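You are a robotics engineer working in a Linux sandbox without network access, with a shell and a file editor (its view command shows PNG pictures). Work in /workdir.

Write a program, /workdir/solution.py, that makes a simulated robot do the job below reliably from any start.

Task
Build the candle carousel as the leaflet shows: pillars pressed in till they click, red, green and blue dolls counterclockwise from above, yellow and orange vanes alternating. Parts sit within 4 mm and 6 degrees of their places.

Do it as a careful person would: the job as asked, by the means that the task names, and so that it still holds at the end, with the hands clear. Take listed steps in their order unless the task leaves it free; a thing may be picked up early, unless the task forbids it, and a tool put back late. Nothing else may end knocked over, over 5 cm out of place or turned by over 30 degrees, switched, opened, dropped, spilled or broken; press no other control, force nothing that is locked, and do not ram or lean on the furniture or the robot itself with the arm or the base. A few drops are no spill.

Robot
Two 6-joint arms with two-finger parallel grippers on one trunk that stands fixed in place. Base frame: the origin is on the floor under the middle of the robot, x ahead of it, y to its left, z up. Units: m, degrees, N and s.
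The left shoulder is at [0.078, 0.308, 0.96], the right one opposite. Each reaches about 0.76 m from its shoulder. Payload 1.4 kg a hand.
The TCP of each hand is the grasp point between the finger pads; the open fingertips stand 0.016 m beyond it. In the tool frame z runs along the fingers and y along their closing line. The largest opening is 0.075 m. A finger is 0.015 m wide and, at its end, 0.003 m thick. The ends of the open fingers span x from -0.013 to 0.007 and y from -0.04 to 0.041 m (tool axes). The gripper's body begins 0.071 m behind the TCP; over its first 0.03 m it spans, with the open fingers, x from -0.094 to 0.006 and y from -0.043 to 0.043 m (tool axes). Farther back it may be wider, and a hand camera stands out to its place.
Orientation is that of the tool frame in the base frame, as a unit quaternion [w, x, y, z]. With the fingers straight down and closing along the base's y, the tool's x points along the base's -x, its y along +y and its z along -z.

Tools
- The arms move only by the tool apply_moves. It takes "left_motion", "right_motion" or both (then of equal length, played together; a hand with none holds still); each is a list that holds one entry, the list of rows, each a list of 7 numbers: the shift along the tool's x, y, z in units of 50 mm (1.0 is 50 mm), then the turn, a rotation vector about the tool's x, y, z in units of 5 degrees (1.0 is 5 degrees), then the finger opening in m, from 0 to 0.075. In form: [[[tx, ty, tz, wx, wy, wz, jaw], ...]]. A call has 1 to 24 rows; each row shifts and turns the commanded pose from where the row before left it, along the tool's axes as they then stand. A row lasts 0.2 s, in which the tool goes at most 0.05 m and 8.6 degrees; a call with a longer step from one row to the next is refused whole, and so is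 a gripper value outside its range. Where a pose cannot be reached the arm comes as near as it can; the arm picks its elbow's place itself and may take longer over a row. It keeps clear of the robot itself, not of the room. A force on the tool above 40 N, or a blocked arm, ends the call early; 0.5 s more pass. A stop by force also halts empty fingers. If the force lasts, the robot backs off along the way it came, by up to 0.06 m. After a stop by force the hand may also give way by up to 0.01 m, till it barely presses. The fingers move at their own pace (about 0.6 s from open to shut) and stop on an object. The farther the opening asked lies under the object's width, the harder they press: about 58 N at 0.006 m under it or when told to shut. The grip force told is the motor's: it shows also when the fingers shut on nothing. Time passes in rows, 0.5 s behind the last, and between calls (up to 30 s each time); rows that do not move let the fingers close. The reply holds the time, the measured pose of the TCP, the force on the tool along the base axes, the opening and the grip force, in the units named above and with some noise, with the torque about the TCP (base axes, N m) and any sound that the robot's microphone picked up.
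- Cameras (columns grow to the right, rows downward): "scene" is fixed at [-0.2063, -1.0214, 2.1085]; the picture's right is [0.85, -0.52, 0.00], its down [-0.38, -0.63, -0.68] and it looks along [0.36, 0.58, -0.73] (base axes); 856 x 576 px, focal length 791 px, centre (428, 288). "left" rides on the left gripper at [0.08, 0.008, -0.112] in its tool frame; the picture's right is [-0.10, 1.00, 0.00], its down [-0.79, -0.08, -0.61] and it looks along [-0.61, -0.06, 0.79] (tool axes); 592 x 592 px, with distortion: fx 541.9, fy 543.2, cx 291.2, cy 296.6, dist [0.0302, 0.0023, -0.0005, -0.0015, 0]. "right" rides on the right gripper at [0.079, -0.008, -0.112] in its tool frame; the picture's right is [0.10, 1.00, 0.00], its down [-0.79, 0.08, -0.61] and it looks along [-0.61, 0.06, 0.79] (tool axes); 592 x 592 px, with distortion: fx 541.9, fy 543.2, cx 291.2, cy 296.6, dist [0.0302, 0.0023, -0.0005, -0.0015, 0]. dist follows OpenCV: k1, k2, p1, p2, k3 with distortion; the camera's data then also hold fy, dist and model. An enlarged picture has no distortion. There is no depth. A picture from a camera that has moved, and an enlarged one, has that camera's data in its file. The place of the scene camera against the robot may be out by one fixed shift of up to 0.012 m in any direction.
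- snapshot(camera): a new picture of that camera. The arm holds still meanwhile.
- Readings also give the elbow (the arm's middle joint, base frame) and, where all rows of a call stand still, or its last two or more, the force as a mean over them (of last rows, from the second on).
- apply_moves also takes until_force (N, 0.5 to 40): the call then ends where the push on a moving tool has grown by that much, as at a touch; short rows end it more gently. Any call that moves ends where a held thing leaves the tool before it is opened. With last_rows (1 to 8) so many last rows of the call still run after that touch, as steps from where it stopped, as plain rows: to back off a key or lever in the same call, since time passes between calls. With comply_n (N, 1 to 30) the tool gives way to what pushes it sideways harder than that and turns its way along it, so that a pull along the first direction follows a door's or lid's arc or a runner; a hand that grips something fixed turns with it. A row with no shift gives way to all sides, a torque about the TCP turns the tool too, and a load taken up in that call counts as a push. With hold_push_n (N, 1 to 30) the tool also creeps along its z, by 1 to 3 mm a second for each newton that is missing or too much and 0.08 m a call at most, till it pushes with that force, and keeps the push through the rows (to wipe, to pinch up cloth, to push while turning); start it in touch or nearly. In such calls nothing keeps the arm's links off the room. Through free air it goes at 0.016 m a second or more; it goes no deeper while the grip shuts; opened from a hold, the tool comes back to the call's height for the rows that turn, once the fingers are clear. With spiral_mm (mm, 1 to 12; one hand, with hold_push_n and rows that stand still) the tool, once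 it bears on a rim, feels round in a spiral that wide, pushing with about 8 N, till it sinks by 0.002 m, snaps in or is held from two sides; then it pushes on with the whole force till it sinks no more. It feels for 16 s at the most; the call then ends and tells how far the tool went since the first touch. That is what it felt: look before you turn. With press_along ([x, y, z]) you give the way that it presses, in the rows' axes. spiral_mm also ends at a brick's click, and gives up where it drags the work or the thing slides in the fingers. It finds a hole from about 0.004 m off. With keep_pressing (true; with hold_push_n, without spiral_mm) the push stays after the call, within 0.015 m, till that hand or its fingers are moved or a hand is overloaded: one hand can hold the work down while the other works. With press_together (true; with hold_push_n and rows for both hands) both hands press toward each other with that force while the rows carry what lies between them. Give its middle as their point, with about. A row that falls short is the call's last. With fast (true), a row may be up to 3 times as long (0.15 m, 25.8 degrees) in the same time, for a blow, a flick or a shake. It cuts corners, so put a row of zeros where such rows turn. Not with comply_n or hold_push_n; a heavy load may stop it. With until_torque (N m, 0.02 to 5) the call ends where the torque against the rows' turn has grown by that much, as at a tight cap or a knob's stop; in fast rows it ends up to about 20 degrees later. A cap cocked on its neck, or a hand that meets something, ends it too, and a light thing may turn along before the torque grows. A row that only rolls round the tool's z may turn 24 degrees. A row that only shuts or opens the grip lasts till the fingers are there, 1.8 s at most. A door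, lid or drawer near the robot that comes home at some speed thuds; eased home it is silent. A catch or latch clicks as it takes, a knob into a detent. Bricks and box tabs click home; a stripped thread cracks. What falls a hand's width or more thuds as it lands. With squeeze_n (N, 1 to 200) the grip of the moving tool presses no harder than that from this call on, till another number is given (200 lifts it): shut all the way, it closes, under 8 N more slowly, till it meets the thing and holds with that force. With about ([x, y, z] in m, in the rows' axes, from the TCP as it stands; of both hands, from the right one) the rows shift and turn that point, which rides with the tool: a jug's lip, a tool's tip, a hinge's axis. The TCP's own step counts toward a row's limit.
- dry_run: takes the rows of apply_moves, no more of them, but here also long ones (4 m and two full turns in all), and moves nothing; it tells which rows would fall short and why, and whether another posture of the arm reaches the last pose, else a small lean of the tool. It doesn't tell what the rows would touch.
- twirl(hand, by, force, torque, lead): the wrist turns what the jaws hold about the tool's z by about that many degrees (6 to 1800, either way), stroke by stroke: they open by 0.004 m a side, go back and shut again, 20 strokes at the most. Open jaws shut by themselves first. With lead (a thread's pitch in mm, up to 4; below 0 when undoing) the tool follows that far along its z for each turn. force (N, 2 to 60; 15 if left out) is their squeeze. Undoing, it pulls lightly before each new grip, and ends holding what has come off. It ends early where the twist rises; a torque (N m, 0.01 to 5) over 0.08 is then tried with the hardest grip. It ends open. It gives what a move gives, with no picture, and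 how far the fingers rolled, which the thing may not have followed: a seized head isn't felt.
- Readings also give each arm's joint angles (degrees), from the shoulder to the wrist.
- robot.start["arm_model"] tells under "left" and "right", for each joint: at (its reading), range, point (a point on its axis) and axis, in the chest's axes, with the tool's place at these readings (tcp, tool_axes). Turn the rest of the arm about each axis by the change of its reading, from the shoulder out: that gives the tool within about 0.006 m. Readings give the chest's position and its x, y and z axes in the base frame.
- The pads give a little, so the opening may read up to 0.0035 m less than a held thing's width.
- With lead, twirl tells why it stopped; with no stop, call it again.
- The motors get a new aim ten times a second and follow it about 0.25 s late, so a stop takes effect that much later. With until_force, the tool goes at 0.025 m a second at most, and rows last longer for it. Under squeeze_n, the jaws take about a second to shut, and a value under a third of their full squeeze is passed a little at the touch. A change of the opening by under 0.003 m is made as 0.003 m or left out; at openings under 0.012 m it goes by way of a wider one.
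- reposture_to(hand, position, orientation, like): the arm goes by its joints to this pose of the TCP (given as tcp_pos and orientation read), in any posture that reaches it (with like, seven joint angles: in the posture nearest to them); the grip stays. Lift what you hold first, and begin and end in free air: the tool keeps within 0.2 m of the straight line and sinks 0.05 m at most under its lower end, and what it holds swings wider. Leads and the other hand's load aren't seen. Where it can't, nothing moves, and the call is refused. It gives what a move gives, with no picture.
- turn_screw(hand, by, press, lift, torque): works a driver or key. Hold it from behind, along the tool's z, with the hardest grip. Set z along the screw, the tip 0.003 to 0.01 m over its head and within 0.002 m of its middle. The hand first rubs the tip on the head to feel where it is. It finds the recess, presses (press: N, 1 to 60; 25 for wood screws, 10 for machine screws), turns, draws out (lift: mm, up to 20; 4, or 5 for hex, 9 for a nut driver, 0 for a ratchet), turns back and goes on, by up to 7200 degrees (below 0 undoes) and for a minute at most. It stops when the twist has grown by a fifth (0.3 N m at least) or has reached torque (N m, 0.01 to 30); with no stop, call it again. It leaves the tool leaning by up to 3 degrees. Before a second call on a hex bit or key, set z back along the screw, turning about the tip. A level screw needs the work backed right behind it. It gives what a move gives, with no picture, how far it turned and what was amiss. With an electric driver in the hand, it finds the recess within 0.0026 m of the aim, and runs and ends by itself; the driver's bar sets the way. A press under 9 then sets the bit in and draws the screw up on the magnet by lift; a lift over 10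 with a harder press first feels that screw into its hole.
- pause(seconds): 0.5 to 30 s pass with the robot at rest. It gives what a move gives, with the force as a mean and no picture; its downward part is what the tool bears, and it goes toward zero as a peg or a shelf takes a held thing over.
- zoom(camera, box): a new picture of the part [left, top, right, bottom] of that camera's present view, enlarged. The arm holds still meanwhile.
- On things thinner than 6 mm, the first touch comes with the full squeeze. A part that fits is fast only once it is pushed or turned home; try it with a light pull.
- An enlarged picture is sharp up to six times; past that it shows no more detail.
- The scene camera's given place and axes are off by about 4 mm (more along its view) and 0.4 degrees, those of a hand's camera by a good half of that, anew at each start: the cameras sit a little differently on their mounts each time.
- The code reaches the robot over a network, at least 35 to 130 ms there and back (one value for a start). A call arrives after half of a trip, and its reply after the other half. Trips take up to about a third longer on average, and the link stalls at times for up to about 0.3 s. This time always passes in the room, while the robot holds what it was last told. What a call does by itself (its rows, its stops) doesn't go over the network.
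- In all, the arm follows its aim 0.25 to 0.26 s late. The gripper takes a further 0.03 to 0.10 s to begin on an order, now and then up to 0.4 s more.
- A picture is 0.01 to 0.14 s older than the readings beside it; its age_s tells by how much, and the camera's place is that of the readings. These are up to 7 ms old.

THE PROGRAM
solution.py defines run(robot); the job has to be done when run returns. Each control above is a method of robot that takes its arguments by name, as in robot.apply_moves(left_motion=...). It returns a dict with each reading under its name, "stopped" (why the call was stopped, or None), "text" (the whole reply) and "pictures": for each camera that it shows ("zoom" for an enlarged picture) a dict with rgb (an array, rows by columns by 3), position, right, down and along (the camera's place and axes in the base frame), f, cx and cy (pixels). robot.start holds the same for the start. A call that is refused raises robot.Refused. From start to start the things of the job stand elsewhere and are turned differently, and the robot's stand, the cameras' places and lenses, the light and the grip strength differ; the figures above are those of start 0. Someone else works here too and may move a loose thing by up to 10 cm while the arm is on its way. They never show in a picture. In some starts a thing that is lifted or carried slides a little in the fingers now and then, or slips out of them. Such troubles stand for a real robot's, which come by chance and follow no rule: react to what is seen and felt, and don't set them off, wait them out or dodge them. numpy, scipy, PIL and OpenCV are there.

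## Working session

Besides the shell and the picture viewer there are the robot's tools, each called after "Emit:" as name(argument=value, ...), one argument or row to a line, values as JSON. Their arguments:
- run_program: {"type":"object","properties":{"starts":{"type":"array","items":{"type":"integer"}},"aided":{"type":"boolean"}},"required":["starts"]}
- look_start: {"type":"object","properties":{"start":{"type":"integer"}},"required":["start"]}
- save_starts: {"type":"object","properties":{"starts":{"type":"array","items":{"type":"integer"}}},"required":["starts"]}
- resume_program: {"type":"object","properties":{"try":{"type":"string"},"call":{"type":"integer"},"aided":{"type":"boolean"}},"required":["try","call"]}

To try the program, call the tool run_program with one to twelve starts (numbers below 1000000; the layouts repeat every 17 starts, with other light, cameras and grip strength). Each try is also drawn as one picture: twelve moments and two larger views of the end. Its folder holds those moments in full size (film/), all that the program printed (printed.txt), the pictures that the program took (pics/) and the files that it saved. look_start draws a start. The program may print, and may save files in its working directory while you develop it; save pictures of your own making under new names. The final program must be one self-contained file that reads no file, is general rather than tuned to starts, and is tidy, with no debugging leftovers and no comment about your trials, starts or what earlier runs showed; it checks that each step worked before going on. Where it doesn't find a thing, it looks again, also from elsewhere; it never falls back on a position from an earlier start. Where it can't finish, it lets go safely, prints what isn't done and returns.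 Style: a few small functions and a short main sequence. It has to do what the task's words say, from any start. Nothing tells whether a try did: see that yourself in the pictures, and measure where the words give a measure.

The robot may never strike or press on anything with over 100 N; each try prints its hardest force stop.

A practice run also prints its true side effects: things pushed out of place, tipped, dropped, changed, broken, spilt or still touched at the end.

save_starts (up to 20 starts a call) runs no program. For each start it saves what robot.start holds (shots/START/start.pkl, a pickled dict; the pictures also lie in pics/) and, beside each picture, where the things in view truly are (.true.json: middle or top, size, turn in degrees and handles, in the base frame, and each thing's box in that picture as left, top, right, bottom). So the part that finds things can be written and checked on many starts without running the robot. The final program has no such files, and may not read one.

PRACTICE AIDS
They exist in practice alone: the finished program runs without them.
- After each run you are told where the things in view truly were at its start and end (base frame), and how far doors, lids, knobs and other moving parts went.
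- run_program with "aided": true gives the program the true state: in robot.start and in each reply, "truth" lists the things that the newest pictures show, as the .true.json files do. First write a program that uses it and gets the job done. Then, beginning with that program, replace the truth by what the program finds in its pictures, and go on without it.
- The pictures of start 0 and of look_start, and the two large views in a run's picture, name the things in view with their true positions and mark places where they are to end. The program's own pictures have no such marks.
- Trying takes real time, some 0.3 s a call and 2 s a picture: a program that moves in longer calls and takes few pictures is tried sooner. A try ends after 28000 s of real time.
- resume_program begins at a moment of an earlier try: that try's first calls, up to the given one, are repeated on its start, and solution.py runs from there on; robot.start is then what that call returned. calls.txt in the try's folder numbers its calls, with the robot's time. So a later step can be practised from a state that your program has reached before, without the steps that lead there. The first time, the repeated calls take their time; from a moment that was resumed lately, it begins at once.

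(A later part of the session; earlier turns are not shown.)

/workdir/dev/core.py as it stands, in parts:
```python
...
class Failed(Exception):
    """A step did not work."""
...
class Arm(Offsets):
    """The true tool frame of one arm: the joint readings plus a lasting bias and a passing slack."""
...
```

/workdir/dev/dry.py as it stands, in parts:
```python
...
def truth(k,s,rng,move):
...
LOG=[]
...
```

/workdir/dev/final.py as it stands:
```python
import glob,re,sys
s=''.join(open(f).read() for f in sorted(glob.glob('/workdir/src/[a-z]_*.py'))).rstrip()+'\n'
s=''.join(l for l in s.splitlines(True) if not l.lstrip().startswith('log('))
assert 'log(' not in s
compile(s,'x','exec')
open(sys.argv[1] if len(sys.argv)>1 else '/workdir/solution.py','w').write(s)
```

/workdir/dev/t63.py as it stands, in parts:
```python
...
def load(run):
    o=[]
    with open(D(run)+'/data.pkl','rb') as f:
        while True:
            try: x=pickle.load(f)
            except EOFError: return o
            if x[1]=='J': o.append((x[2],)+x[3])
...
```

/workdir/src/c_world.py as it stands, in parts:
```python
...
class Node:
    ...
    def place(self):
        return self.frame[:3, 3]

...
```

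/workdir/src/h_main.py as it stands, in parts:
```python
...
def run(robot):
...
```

```bash
cd /workdir/runs; for r in 029_start683 029_start685 028_start519; do echo == $r; awk '/put_in left bridge/{p=1} /leave left bridge/{p=0} p' $r/log.txt | grep -v " J \|line_up" | awk '/hover/{h=$0} /fits/{f2=f1;f1=$0} /dipped/{print h; print} /seen/{print $0 " || " substr(f2,index(f2,"fits")) " || " substr(f1,index(f1,"fits"))}' | cut -c1-230 | sed 's/  */ /g'; done
```

```text
== 029_start683
 558 900.4 hover [-1.4 0.8 18.1] crooked 0.2 turns [0.0, 2.12, 0.0, -0.03, -0.1, 0.0] [0.1 0.3]
 559 904.4 dipped [ 0.4 0.1 28.6]
 561 904.4 seen [ 0.3 0.2 28.6] [0.2 0.3 0. ] || fits pillar:0.85 reddol:0.80 pillar:0.80 turnta:0.93 bridge:0.84 || fits turnta:- bridge:0.70
 564 908.1 hover [-1.3 1.3 19.4] crooked 0.4 turns [0.0, 2.28, 0.0, -0.0, 0.03, 0.0] [0. 0.1]
 565 912.3 dipped [ 0.3 -0.5 28.2]
 567 912.3 seen [ 0.5 -0.3 28.7] [ 0.4 0.3 -0. ] || fits pillar:0.85 reddol:0.81 pillar:0.78 turnta:0.92 bridge:0.83 || fits turnta:- bridge:0.72
 591 937.1 hover [-0.9 1.3 19. ] crooked 0.3 turns [0.0, 2.25, 0.0, -0.07, 0.13, 0.0] [0.3 0.4]
 592 941.3 dipped [ 0.1 -0.2 28.2]
 594 941.3 seen [ 0. 0.3 28.6] [0.4 0.1 0.1] || fits pillar:0.85 reddol:0.80 pillar:0.79 turnta:0.93 bridge:0.84 || fits tealig:0.46 turnta:- bridge:0.71
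 597 944.9 hover [-1. 1.3 17.2] crooked 0.4 turns [0.0, 2.03, 0.0, -0.04, 0.12, 0.0] [0.2 0.4]
 598 949.0 dipped [ 0.3 0.2 28.3]
 600 949.0 seen [ 0.4 0.2 28.6] [0.4 0.1 0.1] || fits pillar:0.85 reddol:0.80 pillar:0.79 turnta:0.92 bridge:0.84 || fits turnta:- bridge:0.71
 612 961.8 hover [-1.3 1.6 20.5] crooked 0.6 turns [0.0, 2.41, 0.0, 0.0, 0.12, 0.0] [0. 0.4]
 613 966.0 dipped [-0.4 0.9 28.3]
 615 966.0 seen [ 0.1 0.9 28.7] [0.6 0.2 0.2] || fits pillar:0.85 reddol:0.80 pillar:0.79 turnta:0.93 bridge:0.83 || fits turnta:- bridge:0.73
 642 994.3 hover [-1.6 1. 23.1] crooked 0.6 turns [0.0, 2.71, 0.0, -0.05, -0.08, 0.0] [0.2 0.3]
 643 998.7 dipped [ 0.1 -0.5 28.5]
 645 998.7 seen [-0. -0.5 28.6] [ 0.5 -0.1 -0.1] || fits pillar:0.84 reddol:0.81 pillar:0.80 turnta:0.93 bridge:0.84 || fits turnta:- bridge:0.72
 651 1005.5 hover [-1.3 1. 20.5] crooked 0.3 turns [0.0, 2.41, 0.0, -0.06, -0.03, 0.0] [0.3 0.1]
 652 1009.8 dipped [ 0.7 0.5 28.1]
 654 1009.8 seen [ 0.8 0.5 28.6] [ 0.2 -0. 0.1] || fits pillar:0.84 reddol:0.80 pillar:0.79 turnta:0.93 bridge:0.85 || fits turnta:- bridge:0.73
 660 1016.5 hover [-1.1 1.2 21.1] crooked 0.5 turns [0.0, 2.5, 0.0, -0.08, 0.06, 0.0] [0.4 0.2]
 661 1020.7 dipped [-0. -0.2 28.1]
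 663 1020.7 seen [-0.1 0.2 28.6] [ 0.4 -0.2 -0.1] || fits pillar:0.85 reddol:0.82 pillar:0.79 turnta:0.94 bridge:0.85 || fits turnta:- bridge:0.71
 669 1027.6 hover [-1.7 1.6 21.9] crooked 0.8 turns [0.0, 2.56, 0.0, 0.06, 0.05, 0.0] [0.2 0.2]
 670 1032.1 dipped [-1.3 -0.7 20.8]
 672 1032.1 seen [-0.6 0.5 20.3] [-0. -1.1 -0.5] || fits pillar:0.84 reddol:0.81 pillar:0.80 turnta:0.93 bridge:0.84 || fits tealig:0.43 base:0.88 turnta:0.55 bridge:0.72
 675 1035.9 seen [-0.3 0.5 0.9] [ 0.3 -0.3 -0.3] || fits pillar:0.85 reddol:0.79 turnta:0.96 bridge:0.85 || fits base:0.78 tealig:0.47 turnta:0.68 bridge:0.73
== 029_start685
 545 907.7 hover [ 2.2 -1.5 23.8] crooked 0.3 turns [0.0, 2.78, 0.0, 0.12, -0.08, 0.0] [0.5 0.3]
 546 912.3 dipped [ 0.8 -0.1 27.5]
 548 912.3 seen [ 0.7 0.1 28. ] [-0.1 -0.1 -0.3] || fits pillar:0.81 pillar:0.79 turnta:0.88 bridge:0.83 || fits turnta:- bridge:0.75
 554 919.4 hover [ 1.1 -1.2 16.7] crooked 0.6 turns [0.0, 1.98, 0.0, -0.01, 0.05, 0.0] [0.1 0.2]
 555 923.6 dipped [ 0.1 -1.6 27.3]
 557 923.6 seen [ 0.2 -1.2 28. ] [-0.3 0.1 -0.6] || fits pillar:0.82 pillar:0.77 turnta:0.89 bridge:0.82 || fits turnta:- bridge:0.76
 581 950.1 hover [ 1.3 -1.6 22.7] crooked 0.8 turns [0.0, 2.69, 0.0, -0.03, 0.1, 0.0] [0.1 0.3]
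 582 954.7 dipped [-0.5 -0.5 27.6]
 584 954.7 seen [-0.4 -0.4 28. ] [ 0.2 0.4 -0.5] || fits pillar:0.82 pillar:0.77 turnta:0.89 bridge:0.82 || fits turnta:- bridge:0.74
 611 984.3 hover [ 1.4 -1.5 22.3] crooked 0.9 turns [0.0, 2.64, 0.0, -0.02, 0.08, 0.0] [0.1 0.2]
 612 989.0 dipped [-0. 0.5 27.5]
 614 989.0 seen [-0.1 0.5 27.9] [ 0.7 0.3 -0.3] || fits pillar:0.82 pillar:0.79 turnta:0.89 bridge:0.82 || fits turnta:- bridge:0.75
 632 1009.1 hover [ 1.2 -1.3 21.8] crooked 0.7 turns [0.0, 2.59, 0.0, -0.07, 0.04, 0.0] [0.3 0.1]
 633 1013.8 dipped [-0.4 -0.3 27.3]
 635 1013.8 seen [-0.2 -0.4 27.9] [ 0.5 0.2 -0.4] || fits pillar:0.82 pillar:0.78 turnta:0.89 bridge:0.81 || fits turnta:- bridge:0.74
 653 1034.2 hover [ 1.8 -1.7 24.6] crooked 0.8 turns [0.0, 2.89, 0.0, 0.05, 0.03, 0.0] [0.2 0.1]
 654 1038.9 dipped [-0.1 -1.6 27.4]
 656 1038.9 seen [ 0.5 -1.6 28.1] [ 0.6 -0.1 -0.3] || fits pillar:0.82 pillar:0.77 turnta:0.88 bridge:0.83 || fits turnta:- bridge:0.76
 671 1055.8 hover [ 2.1 -1.3 23.1] crooked 0.5 turns [0.0, 2.7, 0.0, 0.08, -0.14, 0.0] [0.3 0.4]
 672 1060.6 dipped [ 1.1 -0.5 27.6]
 674 1060.6 seen [ 1.1 -0.7 28. ] [ 0.2 -0.6 0.2] || fits pillar:0.82 pillar:0.78 turnta:0.88 bridge:0.82 || fits turnta:- bridge:0.76
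 686 1074.5 hover [ 1.5 -1.4 20.2] crooked 0.9 turns [0.0, 2.38, 0.0, 0.02, 0.02, 0.0] [0.1 0.1]
 687 1079.0 dipped [-0.4 1.4 19.9]
 689 1079.0 seen [-0.5 1. 20.2] [1.3 0.3 0.8] || fits pillar:0.81 pillar:0.77 turnta:0.89 bridge:0.81 || fits tealig:0.70 turnta:0.64 bridge:0.74
 692 1082.9 seen [-0.5 0.5 0.4] [-0. 0.1 -0.4] || fits pillar:0.81 turnta:0.93 bridge:0.83 || fits bluedo:0.60 base:0.70 tealig:0.70 turnta:0.79 bridge:0.75
== 028_start519
 624 985.7 hover [-1.7 1.1 18.4] crooked 0.2 turns [0.0, 2.14, 0.0, 0.06, -0.01, 0.0] [0.3 0. ]
 625 989.8 dipped [ 0.4 0.2 28.1]
 627 989.8 seen [ 0.6 0.2 27.6] [ 0.1 0.2 -0.3] || fits pillar:0.83 pillar:0.79 turnta:0.91 bridge:0.83 || fits base:0.83 tealig:0.58 turnta:- bridge:0.73
 636 999.7 hover [-1.3 0.8 18.5] crooked 0.4 turns [0.0, 2.18, 0.0, -0.06, -0.03, 0.0] [0.3 0.1]
 637 1003.8 dipped [-0.5 -0.2 27.9]
 639 1003.8 seen [-1.1 -0.5 27.9] [ 0.2 0. -0.6] || fits pillar:0.83 pillar:0.81 turnta:0.92 bridge:0.84 || fits base:0.81 tealig:0.54 turnta:- bridge:0.75
 645 1010.6 hover [-1.8 1.5 21.9] crooked 0.3 turns [0.0, 2.56, 0.0, 0.07, 0.07, 0.0] [0.3 0.2]
 646 1015.1 dipped [-0.1 -0.9 27.9]
 648 1015.1 seen [-0.3 -0.8 27.9] [ 0.2 0.1 -0.5] || fits pillar:0.82 pillar:0.80 turnta:0.91 bridge:0.83 || fits base:0.81 tealig:0.55 turnta:- bridge:0.73
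 654 1021.9 hover [-2.3 1.3 24.5] crooked 0.4 turns [0.0, 2.85, 0.0, 0.09, -0.08, 0.0] [0.4 0.3]
 655 1026.3 dipped [ 0.3 -0.1 27.8]
 657 1026.3 seen [-0. -0. 27.7] [ 0.2 0.2 -0.5] || fits pillar:0.83 pillar:0.81 turnta:0.91 bridge:0.84 || fits base:0.85 tealig:0.56 turnta:- bridge:0.74
 663 1033.1 hover [-1.3 1. 18.5] crooked 0.6 turns [0.0, 2.17, 0.0, -0.03, 0.03, 0.0] [0.1 0.1]
 664 1037.2 dipped [-0.2 -0.9 27.9]
 666 1037.2 seen [ 0. -1. 27.8] [ 0.5 0.2 -0.6] || fits pillar:0.83 pillar:0.80 turnta:0.91 bridge:0.84 || fits base:0.84 tealig:0.59 turnta:- bridge:0.73
 699 1072.1 hover [-1.2 0.6 20. ] crooked 0.1 turns [0.0, 2.37, 0.0, -0.15, -0.06, 0.0] [0.6 0.2]
 700 1076.3 dipped [-1. 0.7 28.1]
 702 1076.3 seen [-0.2 1.7 27.5] [ 0. -0. -0.] || fits pillar:0.84 pillar:0.80 turnta:0.92 bridge:0.84 || fits base:0.81 tealig:0.59 turnta:- bridge:0.73
 708 1083.0 hover [-1.9 1. 22.6] crooked 0.7 turns [0.0, 2.65, 0.0, -0.0, -0.08, 0.0] [0. 0.3]
 709 1087.4 dipped [-0.4 0.3 27.9]
 711 1087.4 seen [-0.2 0.4 27.6] [ 0.5 -0.3 -0.2] || fits pillar:0.83 pillar:0.81 turnta:0.91 bridge:0.83 || fits base:0.79 tealig:0.59 turnta:- bridge:0.73
 732 1109.6 hover [-1.6 1.1 22. ] crooked 0.7 turns [0.0, 2.57, 0.0, -0.02, -0.01, 0.0] [0.1 0. ]
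 733 1114.1 dipped [-0.4 0.2 23. ]
 735 1114.1 seen [ 0.1 0.3 22.9] [ 0.3 -0.7 0. ] || fits pillar:0.82 pillar:0.80 turnta:0.91 bridge:0.83 || fits base:0.75 greend:0.59 tealig:0.59 turnta:0.68 bridge:0.74
 738 1118.0 seen [-0.3 0.1 0.5] [ 0.6 -0.1 -0.3] || fits pillar:0.82 turnta:0.92 bridge:0.84 || fits base:0.74 greend:0.60 tealig:0.59 turnta:0.72 bridge:0.77
```

```bash
cd /workdir/dev; cat > t88.py <<'E'
from dry import *
import dry
mode=sys.argv[1];N={'n':0}
_let_go,_glide,_lift=c.let_go,Arm.glide,c.lift
def let_go(arm,grip):
    name=arm.held and arm.held.name
    if name and (mode=='all' or 'vane' in name) and (name,id(arm.held)) not in N:
        N[name,id(arm.held)]=1
        if mode=='glide':
            def bad(s,*a,**k): Arm.glide=_glide;raise Failed('x')
            Arm.glide=bad;p=arm.place.copy();_let_go(arm,grip);LOG.append('up%s'%((arm.place-p)*1e3).round());return
        _let_go(arm,grip);raise Failed('injected')
    _let_go(arm,grip)
c.let_go=let_go
c.lift=lambda a,p:(LOG.append('lift'),_lift(a,p))
seed=int(sys.argv[2]);dry.RNG=np.random.default_rng(seed)
class R:
    start=pickle.load(open(f'../shots/{seed%17}/start.pkl','rb'))
    class Refused(Exception): pass
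c.survey=lambda k:truth(k,seed%17,dry.RNG,0)
c.run(R);print(' '.join(LOG))
E
(timeout 400 python3 t88.py all 6 > /tmp/o1 2>&1 & timeout 400 python3 t88.py glide 3 > /tmp/o2 2>&1; wait; cat /tmp/o1 /tmp/o2)
```

```text
Trouble with the turntable: injected.
Trouble with doll 1: injected.
Trouble with doll 2: injected.
Trouble with doll 3: injected.
Trouble with the near pillar: injected.
Trouble with the far pillar: injected.
Trouble with tea light 1: injected.
Trouble with tea light 2: injected.
Trouble with tea light 3: injected.
Trouble with tea light 4: injected.
Trouble with the bridge: injected.
Trouble with the hub: injected.
Trouble with vane 1: injected.
Trouble with vane 2: injected.
Trouble with vane 3: injected.
Trouble with vane 4: injected.
Trouble with vane 5: injected.
Trouble with vane 6: injected.
The carousel is built.
drag L11t4 lift L11t4 L9t9 lift R9t10 drag L9t10 lift L9t10 drag L7t9 lift L9t10 L11t0 lift L11t0 L10t6 lift L10t7 L9t11 lift L7t8 lift R6t9 lift R4t9 R6t2 lift L10t9 R10t7 lift R10t9 L7t5 L7t5 lift L10t5 L10t8 lift L11t5 R7t8 lift drag R1t8 drag R3t8 lift drag drag R0t8 drag R3t8 lift drag drag R0t8 drag R3t8 lift drag drag R0t7 drag R3t8 lift drag drag R0t7 drag R3t8 lift R0t8
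The carousel is built.
drag L11t4 lift L9t9 lift drag L8t9 lift drag L8t10 lift L11t0 lift L10t6 lift R7t2 lift L6t9 lift R8t8 lift R6t3 lift R10t7 lift --1 drag L9t5 L9t5 lift L11t5 lift R8t7 lift drag up[-0. -0. 45.] R3t8 lift drag up[-0. -0. 45.] R3t8 lift drag up[-0. -0. 45.] R3t8 lift drag up[-0. -0. 45.] R3t8 lift drag up[-0. -0. 45.] R3t8 lift up[-1. -0. 46.]
```

```bash
cd /workdir/dev; python3 final.py; python3 unused.py ../solution.py; cd /workdir; python3 -c "import solution; print('ok')"; rm -rf __pycache__; cp solution.py dev/final_031.py; cp -r src dev/src_031; wc -l solution.py; diff dev/final_030.py solution.py
```

```text
never loaded {'run': [1733], '_': [1373, 1428, 1516, 1625, 598, 1102, 1102, 1102, 399, 399, 437, 103, 733, 941, 75, 100, 109, 821, 826, 1737, 820, 874, 732, 732]}
undefined {'trouble'}
[(38, 'route'), (34, 'fit'), (28, 'seek'), (27, 'search'), (25, 'look'), (24, '__init__'), (23, 'reach'), (22, 'outline'), (21, 'send'), (19, 'line_up'), (19, '__init__'), (19, '__init__')]
ok
1740 solution.py
7a8
> from contextlib import suppress
263c264
<         self.spun = 0  # degrees either way by which it may have turned unseen
---
>         self.spun = 0  # degrees either way by which it may have turned unseen; so long its holes are left out of fits
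378c379
<         border = np.where(shape.drawn, first, first != second)
---
>         border = np.where(shape.drawn, first & (not thing.spun), first != second)
520,521c521,523
<         scores = (self.contrast(pixels, unit(ahead - pixels), shape.colour[shape.drawn], 3) - 0.15) * shown
<         thing.correct(np.r_[np.zeros(5), angles[scores.sum(1).argmax()]])
---
>         scores = ((self.contrast(pixels, unit(ahead - pixels), shape.colour[shape.drawn], 3) - 0.15) * shown).sum(1)
>         thing.correct(np.r_[np.zeros(5), angles[scores.argmax()]])
>         thing.spun = 0
1017,1021d1018
<     for thing in wanted:
<         if thing.spun and view.fit(thing, 0.35):
<             view.spin(thing, thing.spun)
<             thing.loosen(2 * thing.drift + spread(0, yaw=1))
<             thing.spun = 0
1109a1107,1112
> def novelty(part, holds):
>     """From 0 to 1: a hold counts less where one like it was tried."""
>     unlike = [np.linalg.norm((part.frame @ holds - tool)[..., :3, :3], axis=(-2, -1)) for tool in part.tried]
>     return np.prod([1 - 0.6 * np.exp(-4 * far ** 2) for far in unlike], axis=0)
> 
> 
1111c1114
<     """From 0 to 1: a hold counts less where the hand's camera cannot see the part, or where one like it was tried."""
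---
>     """From 0 to 1: a hold counts less where the hand's camera cannot see the part, or where it is not new."""
1116,1117c1119
<     unlike = [np.linalg.norm((tools - tool)[..., :3, :3], axis=(-2, -1)) for tool in part.tried]
<     return np.clip((room - 0.003) / 0.01, 0.2, 1) * np.prod([1 - 0.6 * np.exp(-4 * far ** 2) for far in unlike], axis=0)
---
>     return np.clip((room - 0.003) / 0.01, 0.2, 1) * novelty(part, holds)
1155c1157
<     start, local, sites = thing.frame, thing.local, np.array(grip.sites)
---
>     start, local, sites, new = thing.frame, thing.local, np.array(grip.sites), novelty(thing, grip.holds)
1163c1165
<         worth = np.sign(scores) * np.sqrt(np.abs(scores)) * travelled[:, None]
---
>         worth = np.sign(scores) * np.sqrt(np.abs(scores)) * travelled[:, None] * new
1217a1220,1224
>     for thing in [thing for thing in wanted if thing.spun]:
>         views[0].spin(thing, thing.spun)
>         for view in views:
>             thing.loosen(thing.drift + spread(0, yaw=1))
>             view.fit(thing)
1288,1290c1295,1297
< def pick(arm, part, hold):
<     """Takes a part and lifts it clear; from then on it rides with the tool."""
<     grip, rack = grip_of(part), part.parent if part.parent and part.parent.shape is RACK else None
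---
> def take(arm, part, hold):
>     """Grips a part; from then on it rides with the tool."""
>     grip = grip_of(part)
1296,1297c1303
<     start = arm.source = arm.frame
<     arm.held, arm.clicked, part.lay = part, False, (part.parent, part.local, part.drift)
---
>     arm.source, arm.held, arm.clicked, part.lay = arm.frame, part, False, (part.parent, part.local, part.drift)
1300c1306,1312
<     if rack:
---
> 
> 
> def lift(arm, part):
>     """Lifts a part clear of where it was taken. If that was a slot, what has the slot has to stay behind."""
>     grip, carrier = grip_of(part), part.lay[0]
>     slotted = carrier is not None and carrier.shape in (RACK, HUB)
>     if slotted:
1303,1304c1315,1316
<         arm.glide(shifted(start, UP * (grip.depth + 0.002)), step=0.003, force=0)
<     arm.glide(shifted(start, UP * (grip.depth + HOVER)), force=0)
---
>         arm.glide(shifted(arm.source, UP * (grip.depth + 0.002)), step=0.003, force=0)
>     arm.glide(shifted(arm.source, UP * (grip.depth + HOVER)), force=0)
1307,1308c1319,1320
<     if rack and not refit(view, rack, 0.52) and put_back(arm):
<         raise Failed("the rack came along with the " + part.name)
---
>     if slotted and not refit(view, carrier, 0.52) and put_back(arm):
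>         raise Failed("the %s came along with the %s" % (carrier.name, part.name))
1325c1337
<     """Opens the hand and draws it back."""
---
>     """Opens the hand and draws it back or, where the arm is too stretched for that, up."""
1328c1340,1343
<     arm.glide(arm.frame @ spot(0, 0, -15), arm.frame @ BACK, step=0.006)
---
>     try:
>         arm.glide(arm.frame @ spot(0, 0, -15), arm.frame @ BACK, step=0.006)
>     except Failed:
>         dip(arm, -5 * DEG)
1340c1355
<     thing.spun = 40 * (thing.shape in (BASE, TURNTABLE) and len(thing.family()) == 1)
---
>     thing.spun = 40 * (thing.shape is BASE or thing.shape is TURNTABLE and len(thing.family()) == 1)
1345a1361
>     thing.tried.append(thing.frame @ hold)
1348a1365
>     thing.tried.clear()
1489a1507,1508
>     if seat.holds(part):
>         return
1499c1518
<             return seat.clicks and press_home(arm, part)
---
>             return press_home(arm, part) if seat.clicks else None
1517c1536,1537
<     """Takes one of these like parts for the seat, first of all one that sits badly there. Gives the arm and the part."""
---
>     """Takes one of these like parts for the seat, first of all one that was left there unchecked; if that one sits
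>     well, it is not lifted. Gives the arm and the part."""
1526,1527c1546,1550
<     pick(*grasp)
<     return grasp[:2]
---
>     arm, part, hold = grasp
>     take(arm, part, hold)
>     if not seat.holds(part):
>         lift(arm, part)
>     return arm, part
1559a1583
>     kit.base.spun = 40
1629c1653,1654
<         drag(arm, kit.hub, way_of(kit.hub, kit.hub.frame @ pose(turn=-UP * bearing(seat)))[1:])
---
>         with suppress(Failed):  # then the next step turns the hub
>             drag(arm, kit.hub, way_of(kit.hub, kit.hub.frame @ pose(turn=-UP * bearing(seat)))[1:])
```

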